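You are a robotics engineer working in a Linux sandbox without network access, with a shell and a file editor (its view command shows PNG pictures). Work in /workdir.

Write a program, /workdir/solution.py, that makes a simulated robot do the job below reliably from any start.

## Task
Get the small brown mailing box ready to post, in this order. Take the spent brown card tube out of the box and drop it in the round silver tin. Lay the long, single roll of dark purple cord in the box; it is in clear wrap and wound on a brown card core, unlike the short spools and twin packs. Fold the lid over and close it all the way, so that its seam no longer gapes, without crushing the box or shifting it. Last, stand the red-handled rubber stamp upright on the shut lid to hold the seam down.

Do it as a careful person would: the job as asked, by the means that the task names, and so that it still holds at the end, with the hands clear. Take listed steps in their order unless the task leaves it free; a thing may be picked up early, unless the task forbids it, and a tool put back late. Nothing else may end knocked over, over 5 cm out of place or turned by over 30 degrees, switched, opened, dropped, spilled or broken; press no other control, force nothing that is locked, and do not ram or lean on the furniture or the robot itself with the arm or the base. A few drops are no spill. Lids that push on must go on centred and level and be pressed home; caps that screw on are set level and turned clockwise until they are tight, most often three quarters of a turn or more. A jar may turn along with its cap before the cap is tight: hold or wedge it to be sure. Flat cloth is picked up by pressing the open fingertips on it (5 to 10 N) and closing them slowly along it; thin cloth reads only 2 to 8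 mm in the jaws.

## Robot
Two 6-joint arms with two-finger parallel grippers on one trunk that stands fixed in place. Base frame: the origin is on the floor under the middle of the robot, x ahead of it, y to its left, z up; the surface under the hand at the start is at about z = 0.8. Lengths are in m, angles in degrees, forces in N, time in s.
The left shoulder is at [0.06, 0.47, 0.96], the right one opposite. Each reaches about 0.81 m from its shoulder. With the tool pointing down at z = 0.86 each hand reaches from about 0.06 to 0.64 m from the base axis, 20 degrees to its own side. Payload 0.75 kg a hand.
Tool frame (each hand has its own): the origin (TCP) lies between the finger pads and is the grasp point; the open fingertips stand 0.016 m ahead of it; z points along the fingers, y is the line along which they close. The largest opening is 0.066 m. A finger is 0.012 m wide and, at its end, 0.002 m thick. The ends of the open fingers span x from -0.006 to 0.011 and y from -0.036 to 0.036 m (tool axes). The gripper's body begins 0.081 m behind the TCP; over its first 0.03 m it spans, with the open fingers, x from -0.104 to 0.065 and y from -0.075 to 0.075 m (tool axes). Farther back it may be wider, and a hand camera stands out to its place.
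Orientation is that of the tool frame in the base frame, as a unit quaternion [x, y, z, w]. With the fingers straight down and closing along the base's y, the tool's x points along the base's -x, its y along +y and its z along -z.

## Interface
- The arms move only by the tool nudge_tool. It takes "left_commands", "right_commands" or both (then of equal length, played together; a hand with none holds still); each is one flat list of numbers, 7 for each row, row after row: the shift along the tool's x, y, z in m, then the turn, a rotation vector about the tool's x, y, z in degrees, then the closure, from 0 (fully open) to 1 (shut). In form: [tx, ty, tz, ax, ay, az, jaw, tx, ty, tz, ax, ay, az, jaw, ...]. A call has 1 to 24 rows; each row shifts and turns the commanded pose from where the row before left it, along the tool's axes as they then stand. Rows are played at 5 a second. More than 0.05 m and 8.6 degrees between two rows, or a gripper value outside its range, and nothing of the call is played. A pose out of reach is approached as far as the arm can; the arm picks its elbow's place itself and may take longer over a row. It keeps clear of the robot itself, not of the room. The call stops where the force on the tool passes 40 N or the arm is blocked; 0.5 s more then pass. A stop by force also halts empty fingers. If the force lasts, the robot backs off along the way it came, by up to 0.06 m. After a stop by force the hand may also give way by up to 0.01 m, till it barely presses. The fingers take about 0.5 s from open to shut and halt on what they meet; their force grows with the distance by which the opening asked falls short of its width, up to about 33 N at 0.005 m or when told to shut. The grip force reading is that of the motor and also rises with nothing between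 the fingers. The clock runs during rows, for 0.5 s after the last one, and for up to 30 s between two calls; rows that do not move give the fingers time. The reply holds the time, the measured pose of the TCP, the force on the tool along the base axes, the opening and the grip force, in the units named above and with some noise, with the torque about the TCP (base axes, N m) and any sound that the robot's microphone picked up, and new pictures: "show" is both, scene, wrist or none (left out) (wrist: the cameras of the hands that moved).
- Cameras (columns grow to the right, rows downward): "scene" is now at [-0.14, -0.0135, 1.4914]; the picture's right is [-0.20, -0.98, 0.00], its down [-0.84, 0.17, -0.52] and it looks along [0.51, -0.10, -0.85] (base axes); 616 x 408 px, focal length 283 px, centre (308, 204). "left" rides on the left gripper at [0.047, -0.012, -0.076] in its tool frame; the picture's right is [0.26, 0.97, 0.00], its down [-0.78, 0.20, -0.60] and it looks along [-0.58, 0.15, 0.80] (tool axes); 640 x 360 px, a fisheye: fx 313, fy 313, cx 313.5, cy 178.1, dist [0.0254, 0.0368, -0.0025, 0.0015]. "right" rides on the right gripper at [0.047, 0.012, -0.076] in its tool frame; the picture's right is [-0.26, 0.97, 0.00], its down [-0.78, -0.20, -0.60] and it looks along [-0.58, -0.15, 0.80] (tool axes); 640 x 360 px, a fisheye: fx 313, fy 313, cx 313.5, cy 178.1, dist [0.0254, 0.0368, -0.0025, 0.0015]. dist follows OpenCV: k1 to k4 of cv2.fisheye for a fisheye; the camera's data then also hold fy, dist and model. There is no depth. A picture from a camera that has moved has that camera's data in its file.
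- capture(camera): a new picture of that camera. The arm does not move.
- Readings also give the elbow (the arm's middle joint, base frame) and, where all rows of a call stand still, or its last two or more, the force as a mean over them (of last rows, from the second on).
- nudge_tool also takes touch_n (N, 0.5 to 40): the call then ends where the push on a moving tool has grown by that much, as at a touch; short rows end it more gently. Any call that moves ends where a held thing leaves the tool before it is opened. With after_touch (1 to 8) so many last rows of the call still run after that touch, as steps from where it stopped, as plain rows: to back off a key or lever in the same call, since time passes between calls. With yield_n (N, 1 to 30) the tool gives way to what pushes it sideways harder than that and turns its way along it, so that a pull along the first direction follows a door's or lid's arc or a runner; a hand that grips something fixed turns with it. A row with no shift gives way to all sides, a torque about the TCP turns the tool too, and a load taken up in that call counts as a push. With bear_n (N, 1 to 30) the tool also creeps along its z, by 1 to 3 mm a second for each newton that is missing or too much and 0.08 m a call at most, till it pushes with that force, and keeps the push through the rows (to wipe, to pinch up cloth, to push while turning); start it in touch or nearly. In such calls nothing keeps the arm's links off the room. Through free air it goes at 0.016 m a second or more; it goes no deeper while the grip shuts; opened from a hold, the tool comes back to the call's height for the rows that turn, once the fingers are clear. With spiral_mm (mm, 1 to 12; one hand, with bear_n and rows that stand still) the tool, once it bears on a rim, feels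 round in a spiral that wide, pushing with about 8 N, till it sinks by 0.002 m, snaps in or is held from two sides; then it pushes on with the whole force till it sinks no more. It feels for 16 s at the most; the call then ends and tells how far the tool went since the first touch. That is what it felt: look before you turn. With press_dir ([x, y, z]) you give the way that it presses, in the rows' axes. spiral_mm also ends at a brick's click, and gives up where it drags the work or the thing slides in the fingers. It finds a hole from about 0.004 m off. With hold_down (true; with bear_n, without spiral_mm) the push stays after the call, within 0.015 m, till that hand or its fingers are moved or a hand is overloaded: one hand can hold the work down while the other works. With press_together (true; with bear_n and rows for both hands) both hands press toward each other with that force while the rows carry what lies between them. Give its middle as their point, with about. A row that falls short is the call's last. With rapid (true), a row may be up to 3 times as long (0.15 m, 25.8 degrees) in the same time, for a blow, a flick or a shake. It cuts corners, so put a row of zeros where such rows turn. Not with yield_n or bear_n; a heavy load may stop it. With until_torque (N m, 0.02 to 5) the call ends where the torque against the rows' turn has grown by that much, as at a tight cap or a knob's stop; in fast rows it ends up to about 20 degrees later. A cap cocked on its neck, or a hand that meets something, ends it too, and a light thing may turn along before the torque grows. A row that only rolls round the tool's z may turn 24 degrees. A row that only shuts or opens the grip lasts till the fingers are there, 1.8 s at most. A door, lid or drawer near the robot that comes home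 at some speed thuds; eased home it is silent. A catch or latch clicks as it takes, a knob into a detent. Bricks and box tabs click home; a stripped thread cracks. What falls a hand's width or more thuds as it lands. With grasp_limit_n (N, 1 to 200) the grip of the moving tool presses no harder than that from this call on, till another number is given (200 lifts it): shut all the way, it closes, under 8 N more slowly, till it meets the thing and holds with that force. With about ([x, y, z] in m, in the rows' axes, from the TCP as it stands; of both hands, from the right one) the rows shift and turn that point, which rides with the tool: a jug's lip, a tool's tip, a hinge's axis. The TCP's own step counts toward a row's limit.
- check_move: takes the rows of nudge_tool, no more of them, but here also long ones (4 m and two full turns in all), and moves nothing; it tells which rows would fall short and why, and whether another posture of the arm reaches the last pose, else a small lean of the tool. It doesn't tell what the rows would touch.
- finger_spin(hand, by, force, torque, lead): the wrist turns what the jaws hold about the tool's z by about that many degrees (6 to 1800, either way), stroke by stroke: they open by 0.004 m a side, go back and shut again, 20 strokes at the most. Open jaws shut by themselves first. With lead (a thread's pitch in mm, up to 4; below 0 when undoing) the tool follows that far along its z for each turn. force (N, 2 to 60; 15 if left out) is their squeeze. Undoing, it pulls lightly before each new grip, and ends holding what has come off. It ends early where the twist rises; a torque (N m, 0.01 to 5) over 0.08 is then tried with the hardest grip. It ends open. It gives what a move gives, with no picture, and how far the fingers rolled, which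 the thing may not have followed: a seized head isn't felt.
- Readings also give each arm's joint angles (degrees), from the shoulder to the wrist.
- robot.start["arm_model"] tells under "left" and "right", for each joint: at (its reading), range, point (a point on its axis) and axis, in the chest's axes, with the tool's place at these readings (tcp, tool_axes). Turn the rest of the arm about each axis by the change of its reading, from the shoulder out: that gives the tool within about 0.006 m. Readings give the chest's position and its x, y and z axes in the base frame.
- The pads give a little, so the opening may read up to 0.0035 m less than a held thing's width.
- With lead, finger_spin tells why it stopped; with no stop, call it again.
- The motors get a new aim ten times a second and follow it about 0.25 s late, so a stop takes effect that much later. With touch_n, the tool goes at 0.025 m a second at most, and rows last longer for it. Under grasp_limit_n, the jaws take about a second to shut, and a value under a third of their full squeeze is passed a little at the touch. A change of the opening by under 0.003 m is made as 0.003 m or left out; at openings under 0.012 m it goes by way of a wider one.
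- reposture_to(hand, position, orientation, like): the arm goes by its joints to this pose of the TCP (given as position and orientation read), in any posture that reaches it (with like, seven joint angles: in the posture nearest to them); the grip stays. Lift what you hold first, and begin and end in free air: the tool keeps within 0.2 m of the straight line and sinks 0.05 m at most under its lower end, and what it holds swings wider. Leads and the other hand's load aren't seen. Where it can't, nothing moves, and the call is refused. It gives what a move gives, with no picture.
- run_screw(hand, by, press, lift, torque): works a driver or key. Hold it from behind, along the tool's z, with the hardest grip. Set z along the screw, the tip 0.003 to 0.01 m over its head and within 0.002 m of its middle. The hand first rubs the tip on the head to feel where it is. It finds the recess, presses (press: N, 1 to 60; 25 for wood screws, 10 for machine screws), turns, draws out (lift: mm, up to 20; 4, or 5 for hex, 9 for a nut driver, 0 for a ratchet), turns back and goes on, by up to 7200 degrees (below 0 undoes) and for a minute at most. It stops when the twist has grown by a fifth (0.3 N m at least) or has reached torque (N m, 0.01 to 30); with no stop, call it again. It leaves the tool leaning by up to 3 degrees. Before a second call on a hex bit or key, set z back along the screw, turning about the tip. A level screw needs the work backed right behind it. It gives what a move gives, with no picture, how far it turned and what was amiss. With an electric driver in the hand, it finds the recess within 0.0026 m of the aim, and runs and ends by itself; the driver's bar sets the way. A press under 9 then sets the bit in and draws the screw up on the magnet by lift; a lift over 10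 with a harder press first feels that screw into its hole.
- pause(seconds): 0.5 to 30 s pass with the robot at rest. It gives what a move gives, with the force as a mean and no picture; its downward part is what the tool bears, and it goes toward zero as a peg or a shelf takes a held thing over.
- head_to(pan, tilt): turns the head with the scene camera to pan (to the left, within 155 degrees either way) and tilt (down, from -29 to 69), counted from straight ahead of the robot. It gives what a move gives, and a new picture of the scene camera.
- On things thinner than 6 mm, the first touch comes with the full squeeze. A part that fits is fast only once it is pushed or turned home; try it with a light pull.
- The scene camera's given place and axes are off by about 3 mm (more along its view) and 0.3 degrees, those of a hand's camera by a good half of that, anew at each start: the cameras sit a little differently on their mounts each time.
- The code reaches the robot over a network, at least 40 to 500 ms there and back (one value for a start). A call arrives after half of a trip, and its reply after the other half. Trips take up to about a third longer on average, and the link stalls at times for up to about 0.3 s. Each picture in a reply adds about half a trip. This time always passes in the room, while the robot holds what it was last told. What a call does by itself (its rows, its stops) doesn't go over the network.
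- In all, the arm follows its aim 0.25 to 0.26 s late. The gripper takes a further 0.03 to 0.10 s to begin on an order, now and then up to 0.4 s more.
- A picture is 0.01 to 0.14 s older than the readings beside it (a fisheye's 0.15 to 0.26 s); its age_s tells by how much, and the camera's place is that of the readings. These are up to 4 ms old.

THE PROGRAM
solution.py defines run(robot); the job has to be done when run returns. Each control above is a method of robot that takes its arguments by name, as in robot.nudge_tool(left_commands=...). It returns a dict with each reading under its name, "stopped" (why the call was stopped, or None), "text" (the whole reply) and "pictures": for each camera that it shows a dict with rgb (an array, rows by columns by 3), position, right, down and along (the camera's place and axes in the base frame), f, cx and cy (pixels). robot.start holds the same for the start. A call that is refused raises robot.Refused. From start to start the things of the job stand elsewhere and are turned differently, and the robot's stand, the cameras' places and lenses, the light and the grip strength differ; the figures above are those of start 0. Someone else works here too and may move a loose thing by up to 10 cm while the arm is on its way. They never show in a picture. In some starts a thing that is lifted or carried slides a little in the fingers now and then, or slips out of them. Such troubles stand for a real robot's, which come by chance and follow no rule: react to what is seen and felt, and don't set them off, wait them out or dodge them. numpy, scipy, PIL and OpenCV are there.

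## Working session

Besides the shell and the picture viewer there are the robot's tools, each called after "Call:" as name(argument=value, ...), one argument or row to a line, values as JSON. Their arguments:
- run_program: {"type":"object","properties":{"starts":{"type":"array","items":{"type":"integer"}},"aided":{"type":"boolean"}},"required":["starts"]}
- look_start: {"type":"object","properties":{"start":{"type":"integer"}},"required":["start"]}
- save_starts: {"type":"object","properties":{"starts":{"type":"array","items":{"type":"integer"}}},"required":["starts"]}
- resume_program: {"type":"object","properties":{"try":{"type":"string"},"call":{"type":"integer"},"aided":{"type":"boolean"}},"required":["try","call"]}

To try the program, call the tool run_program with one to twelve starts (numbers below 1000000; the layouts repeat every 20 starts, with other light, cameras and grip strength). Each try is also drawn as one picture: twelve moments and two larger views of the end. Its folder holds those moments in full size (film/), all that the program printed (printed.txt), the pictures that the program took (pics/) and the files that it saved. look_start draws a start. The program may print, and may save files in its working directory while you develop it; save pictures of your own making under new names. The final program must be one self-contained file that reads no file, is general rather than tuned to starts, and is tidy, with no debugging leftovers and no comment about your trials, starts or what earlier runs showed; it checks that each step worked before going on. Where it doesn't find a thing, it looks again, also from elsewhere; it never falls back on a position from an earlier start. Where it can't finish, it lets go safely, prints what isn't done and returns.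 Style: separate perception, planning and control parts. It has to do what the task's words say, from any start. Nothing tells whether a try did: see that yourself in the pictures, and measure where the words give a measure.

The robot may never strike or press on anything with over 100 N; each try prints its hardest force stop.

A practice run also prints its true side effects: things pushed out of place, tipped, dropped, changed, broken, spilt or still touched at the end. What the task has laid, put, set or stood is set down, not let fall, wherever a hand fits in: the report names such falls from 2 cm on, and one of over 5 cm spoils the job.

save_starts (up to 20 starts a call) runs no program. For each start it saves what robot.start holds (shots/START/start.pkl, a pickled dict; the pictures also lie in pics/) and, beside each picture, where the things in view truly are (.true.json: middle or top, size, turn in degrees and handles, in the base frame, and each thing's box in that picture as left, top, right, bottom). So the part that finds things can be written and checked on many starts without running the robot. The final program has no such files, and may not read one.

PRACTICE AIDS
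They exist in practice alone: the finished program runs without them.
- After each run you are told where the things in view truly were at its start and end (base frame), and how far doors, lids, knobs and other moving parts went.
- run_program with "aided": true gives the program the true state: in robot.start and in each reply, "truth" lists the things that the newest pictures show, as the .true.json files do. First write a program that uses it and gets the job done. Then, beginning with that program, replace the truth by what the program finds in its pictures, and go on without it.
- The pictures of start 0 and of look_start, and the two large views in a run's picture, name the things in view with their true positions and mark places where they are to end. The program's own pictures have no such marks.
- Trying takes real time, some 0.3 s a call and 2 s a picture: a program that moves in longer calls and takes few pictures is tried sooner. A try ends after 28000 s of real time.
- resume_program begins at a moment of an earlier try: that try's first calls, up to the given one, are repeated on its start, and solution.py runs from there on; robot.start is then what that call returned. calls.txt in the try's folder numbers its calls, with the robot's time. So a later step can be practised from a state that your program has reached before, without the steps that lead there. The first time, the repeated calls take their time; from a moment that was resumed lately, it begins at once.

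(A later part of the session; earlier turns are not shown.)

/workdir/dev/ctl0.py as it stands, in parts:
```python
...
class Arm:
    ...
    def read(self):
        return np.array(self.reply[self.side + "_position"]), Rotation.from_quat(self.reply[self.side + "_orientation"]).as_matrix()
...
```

View /workdir/dev/m413.png

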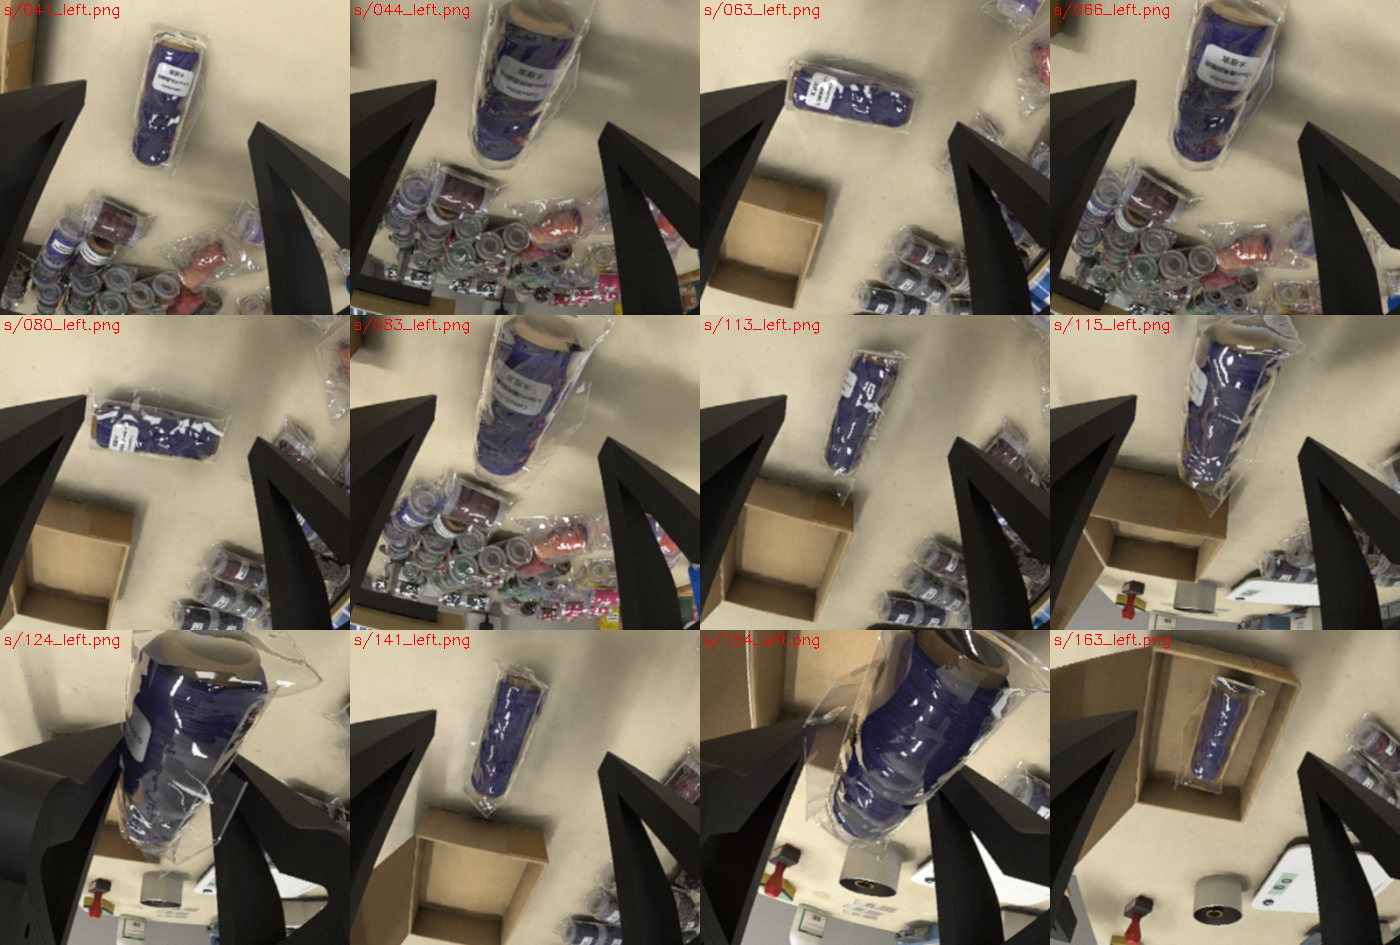

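View /workdir/dev/m410.png

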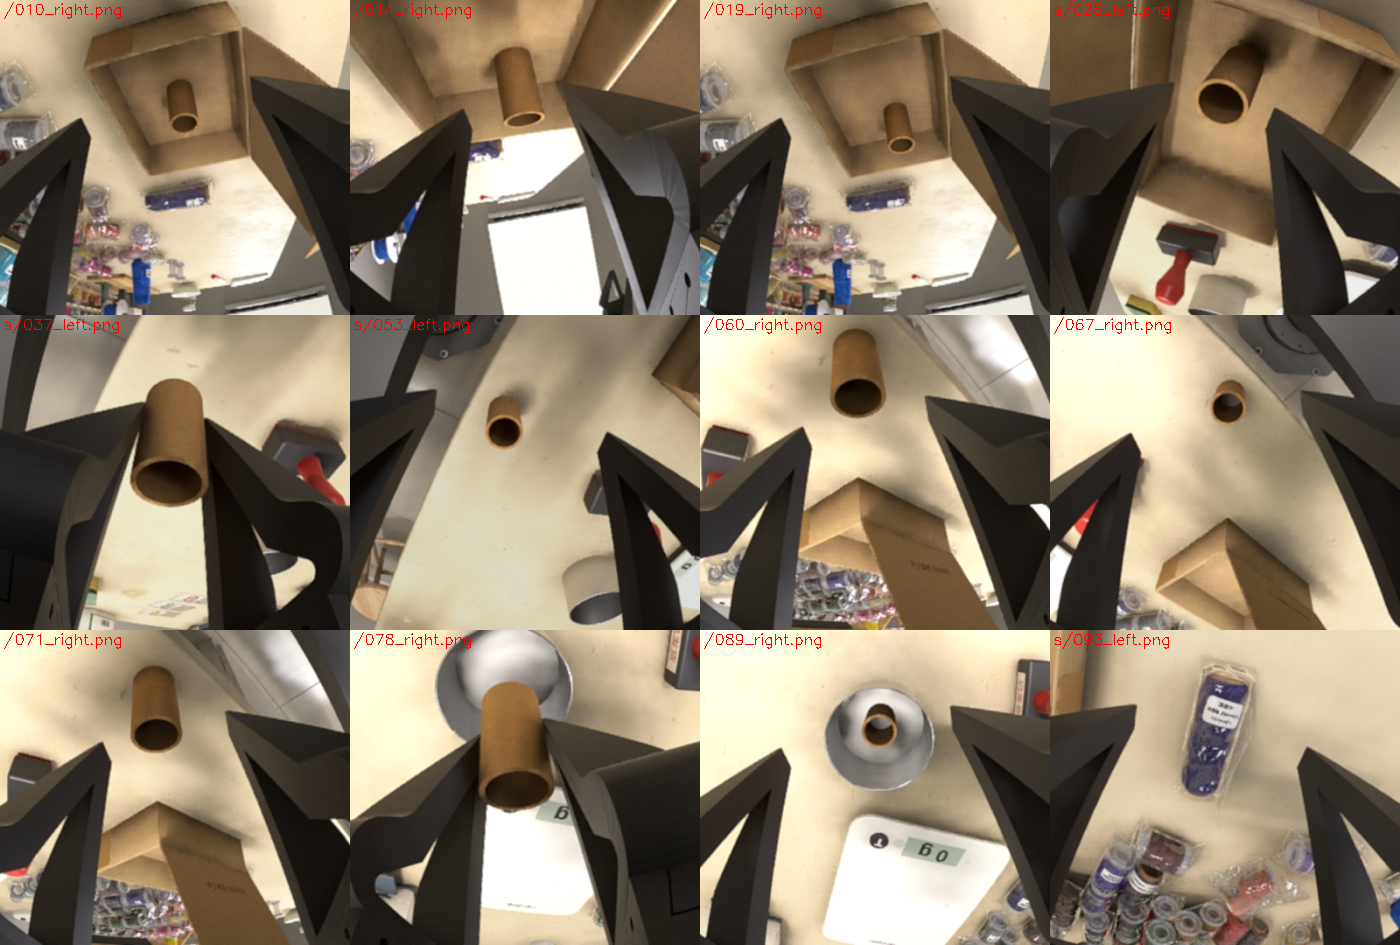

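View /workdir/dev/m399.png

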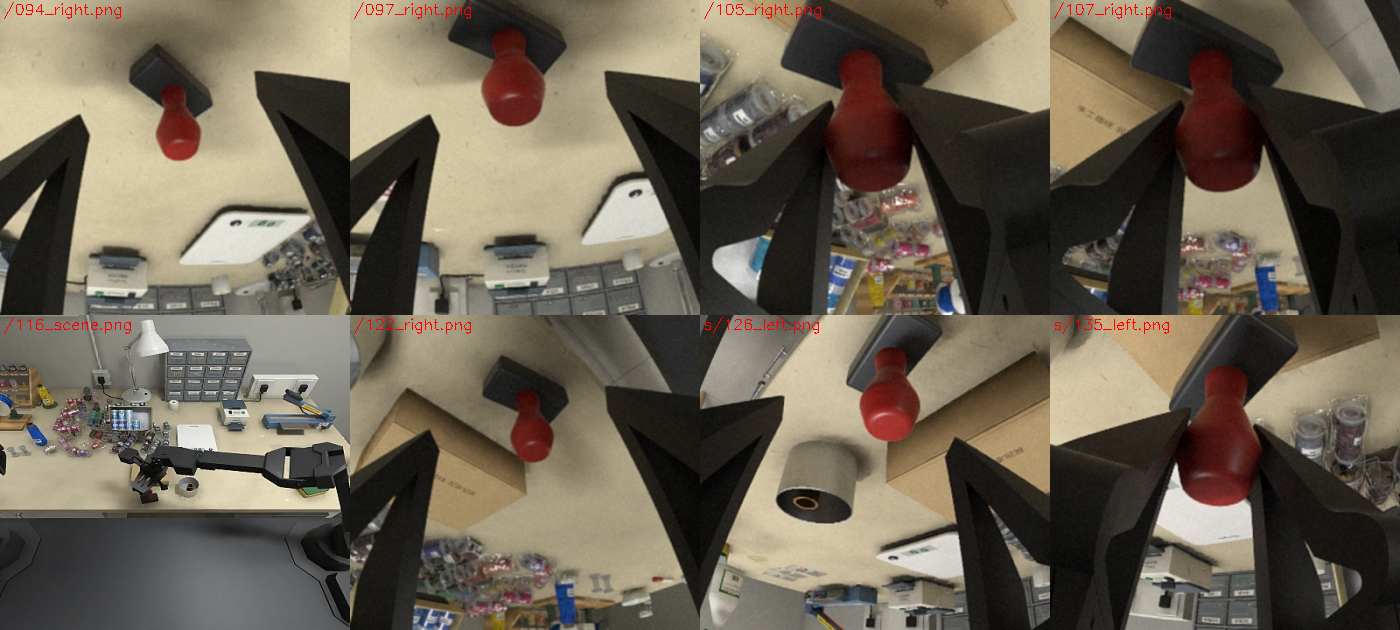

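```bash
cd /workdir; cmp solution.py dev/final_v5.py.txt && echo same; grep -n "open(\|pickle\|truth\|imwrite\|import " solution.py; echo; grep -n -i "trial\|start [0-9]\|run [0-9]\|debug\|todo\|earlier" solution.py; echo; sed -n 1,40p solution.py; python3 - <<'E'
import ast,re
src=open('/workdir/solution.py').read(); t=ast.parse(src)
names=[n.name for n in ast.walk(t) if isinstance(n,(ast.FunctionDef,ast.ClassDef))]
names+= [x.id for n in t.body if isinstance(n,ast.Assign) for tg in n.targets for x in ast.walk(tg) if isinstance(x,ast.Name)]
print('unused:',[n for n in names if len(re.findall(r'\b'+n+r'\b',src))<2 and not n.startswith('__')])
E
```

```text
same
8:import copy
9:import functools
10:import itertools
11:from collections import namedtuple
13:import cv2
14:import numpy as np
15:from scipy.optimize import least_squares
16:from scipy.spatial.transform import Rotation

710:            trial = thing.at(middle + height * UP, axes)
711:            shifts = view.project(trial.middle() + group - middle) - view.project(trial.middle())
712:            scores = Outline(view, trial, 2 * step).scores(view, shifts, 0.7 + 0.8 * step)
713:            rated.append((scores.max(), trial.at(group[scores.argmax()] + height * UP, axes)))
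715:    for _, trial in sorted(rated, key=lambda rating: -rating[0]):
716:        if bench.admits(trial) and all(np.linalg.norm(trial.middle() - other.middle()) > 0.015
717:                                       or abs(trial.axes[:, 2] @ other.axes[:, 2]) < 0.93 for other in best):
718:            best.append(trial)
719:            yield trial
734:    trials = [(trial, perched) for perched, options in enumerate(((places, kind.STANCES), (by_walls, kind.PERCHES)))
735:              for trial in itertools.islice(likely_poses(view, bench, thing, *options), 7)]
738:        trials.append((thing.at(*thing.pose()), False))
740:    for trial, perched in trials:
741:        view.error, trial.spread = error, np.array(kind.SPREAD)
742:        trial.spread[2:5] += perched * np.array([0.002, 4, 4])
743:        rating = Fit(view, trial).refine() * likeness(view, trial) * bench.admits(trial)
744:        (x, y, z), shown = trial.middle(), exposure(view, trial)
750:                    + 0.05 * abs(trial.axes[2, 2] - thing.axes[2, 2]) + perched * 3 * (z - TABLE - 0.01))
751:        sightings.append(Sighting(rating - surprise, trial, view.error))
763:        view.error, trial = error, copy.deepcopy(bench[kind])
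764:        trial.spread = np.array([0.001, 0.001, 0, 0, 0, 1, 8])[:len(trial.state)]
765:        fit = Fit(view, trial)
768:        sightings.append(Sighting(fit.refine(), trial, view.error))
793:        trial = load.at(*chained((np.array([shift, 0, 0]), rotation([0, pitch, 0])), load.pose()))
794:        trial.spread = np.array([0.008 * freedom, 0.002, 0.004, 2, 6 * freedom, 4])
795:        fit = Fit(view, trial)
797:        rating = fit.refine() * likeness(view, trial)
798:        surprise = degrees_between(trial.pose()[1], load.pose()[1]) / 300
799:        sightings.append(Sighting(rating - surprise - 4 * np.linalg.norm(trial.middle() - load.middle()), trial, None))

"""Pack a mailing box: card tube into the tin, cord roll into the box, lid shut, stamp on top.

Perception fits the outlines of the things' shapes to the pictures, which also gives the error
of each hand's pose readings. Planning picks poses and routes that are in reach and clear of the
things. Control plays them on the soft arms. The job ties these together and checks every step.
Lengths are in metres and angles in degrees; a pose is a pair (position, rotation matrix).
"""
import copy
import functools
import itertools
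from collections import namedtuple

import cv2
import numpy as np
from scipy.optimize import least_squares
from scipy.spatial.transform import Rotation

# ======================================================================== geometry

TABLE = 0.8
WORK_AREA = np.array([[0.17, -0.55], [0.58, 0.55]])
STOCK_LINE = 0.515    # beyond this x, the bench is heaped with other spools and packs
UP = np.array([0.0, 0.0, 1.0])


def rotation(vector):
    return cv2.Rodrigues(np.radians(vector, dtype=float))[0]


def turn(axes, angles):
    """Turns about the named axes, each as the turns before it have left it."""
    return functools.reduce(np.matmul, [rotation([angle * (axis == name) for name in "XYZ"])
                                        for axis, angle in zip(axes, angles)])


def rotation_vector(matrix):
    return Rotation.from_matrix(matrix).as_rotvec(degrees=True)


def unit(vectors):
unused: ['run']
```

```bash
cd /workdir/dev; for d in ../runs/08[67]_*; do echo -n "$(basename $d): "; ls $d/pics/*.png | xargs -n1 basename | sed 's/.png//;s/_scene/s/;s/_left/L/;s/_right/R/' | tail -n +4 | tr '\n' ' '; echo; done | cut -c1-260
```

```text
086_start396: 004s 007R 008s 010R 014R 023R 029s 030s 033R 037L 039s 042L 045L 046s 047s 049L 052s 055L 058L 072L 073s 081L 094R 095s 096s 098R 100R 107R 116R 
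086_start397: 004s 008R 009s 011R 015R 023R 031s 032s 035R 040L 042s 045L 048L 068L 069s 078L 089L 090s 091s 093L 096L 107L 117L 
086_start398: 004s 008R 009s 011R 015R 026R 036s 037s 040R 045L 047s 050L 053L 071L 072s 080L 091L 092s 093s 096R 100R 108R 109s 119R 
086_start399: 004s 008R 009s 011R 015R 024R 030s 031s 034R 039L 041s 043L 047L 066L 067s 074s 075s 078L 089L 090s 091s 094R 097R 105R 107R 116s 118s 119s 122R 126L 135L 146L 
086_start400: 004s 008R 009s 011R 015R 024R 025s 033s 034s 037R 042L 044s 047L 050L 067L 068s 078L 089L 090s 091s 094R 097R 105R 115R 
086_start401: 004s 007R 008s 010R 014R 023R 030s 031s 034R 039L 041s 044L 047L 068L 069s 075s 076s 079L 092R 093s 094s 096R 099R 107R 116R 
086_start402: 004s 007R 008s 010R 014R 023R 030s 031s 034R 038L 039s 042L 045L 067L 068s 076L 087L 088s 089s 092R 096R 105R 115R 
086_start403: 004s 008R 009s 011R 015R 027R 035s 036s 039R 046L 047s 049L 053L 054s 055s 057L 060L 063L 080L 082s 090L 103R 104s 105s 107R 109R 120R 130R 
086_start404: 004s 007R 008s 010R 014R 025R 031s 032s 035R 039L 040s 043L 046L 065L 066s 076L 089R 090s 091s 093R 096R 105R 117R 
086_start405: 004s 007L 008s 010L 014L 022L 023s 031s 032s 035L 038L 041L 059L 060s 068L 080L 081s 082s 084L 088L 096L 097s 107L 
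086_start406: 004s 007R 008s 010R 014R 022R 028s 029s 032R 036L 037s 040L 043L 044s 045s 047L 050L 053L 069L 070s 076s 077s 080L 093R 094s 095s 097R 101R 110R 120R 
086_start407: 004s 007R 008s 010R 014R 022R 031s 032s 035R 040L 042s 045L 048L 049s 050s 052L 055L 074L 075s 083L 094L 095s 096s 099R 102R 111R 120R 
087_start408: 004s 007R 008s 010R 014R 023R 031s 032s 035R 040L 041s 044L 047L 067L 068s 076L 088L 089s 090s 092L 096L 105L 106s 115L 
087_start409: 004s 007L 008s 011L 015R 017s 021R 029R 035s 036s 039R 043L 046L 067L 068s 074s 075s 078L 089L 090s 091s 093L 096L 107L 116L 
087_start410: 004s 007R 008s 010R 014R 015s 016s 019R 023L 024s 028L 037L 044s 048s 049s 053L 060R 061s 062s 064s 067R 071R 078R 085s 086s 089R 093L 095L 111L 112s 119L 130L 131s 132s 134L 136L 143L 154L 
087_start411: 004s 007R 008s 010R 014R 023R 030s 031s 034R 038L 039s 042L 045L 063L 064s 072L 085R 086s 087s 089R 092R 099R 108R 
087_start412: 004s 007R 008s 010R 014R 025R 031s 032s 035R 039L 041s 044L 047L 066L 067s 075s 076s 079L 090L 091s 092s 095R 098R 107R 119R 
087_start413: 004s 007R 008s 010R 014R 023R 029s 030s 033R 037L 038s 041L 044L 059s 060s 063L 066L 076s 077s 080L 083L 109s 110s 113L 115L 124L 138s 139s 141L 143L 154L 155s 163L 175R 176s 177s 179R 181R 190R 191s 193R 194s 205R 
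087_start414: 004s 007R 008s 010R 014R 023R 030s 031s 034R 038L 039s 042L 045L 062L 063s 072L 085R 086s 087s 089R 092R 100R 110R 
087_start415: 004s 007R 008s 010R 014R 015s 016s 019R 023L 024s 028L 036L 043s 044s 047L 050L 053L 071L 072s 081L 092L 093s 094s 097R 101R 109R 118R 
087_start416: 004s 007R 008s 010R 014R 025R 031s 032s 035R 039L 040s 043L 046L 047s 048s 050L 053s 055L 059L 076L 077s 085L 096L 097s 098s 101R 104R 112R 124R 
087_start417: 004s 007R 008s 010R 014R 022R 028s 029s 032R 036L 037s 040L 043L 062L 063s 069s 070s 073L 084L 085s 086s 088L 091L 098L 108L 
087_start418: 004s 007L 008s 010L 015L 023L 031s 032s 035L 038L 041L 063L 064s 072L 084L 085s 086s 089R 091s 093R 096R 104R 105s 115R 
087_start419: 004s 007R 008s 010R 014R 023R 029s 030s 033R 037L 038s 040L 044L 062L 063s 071L 082L 083s 084s 087R 091R 101R 102s 112R 
```

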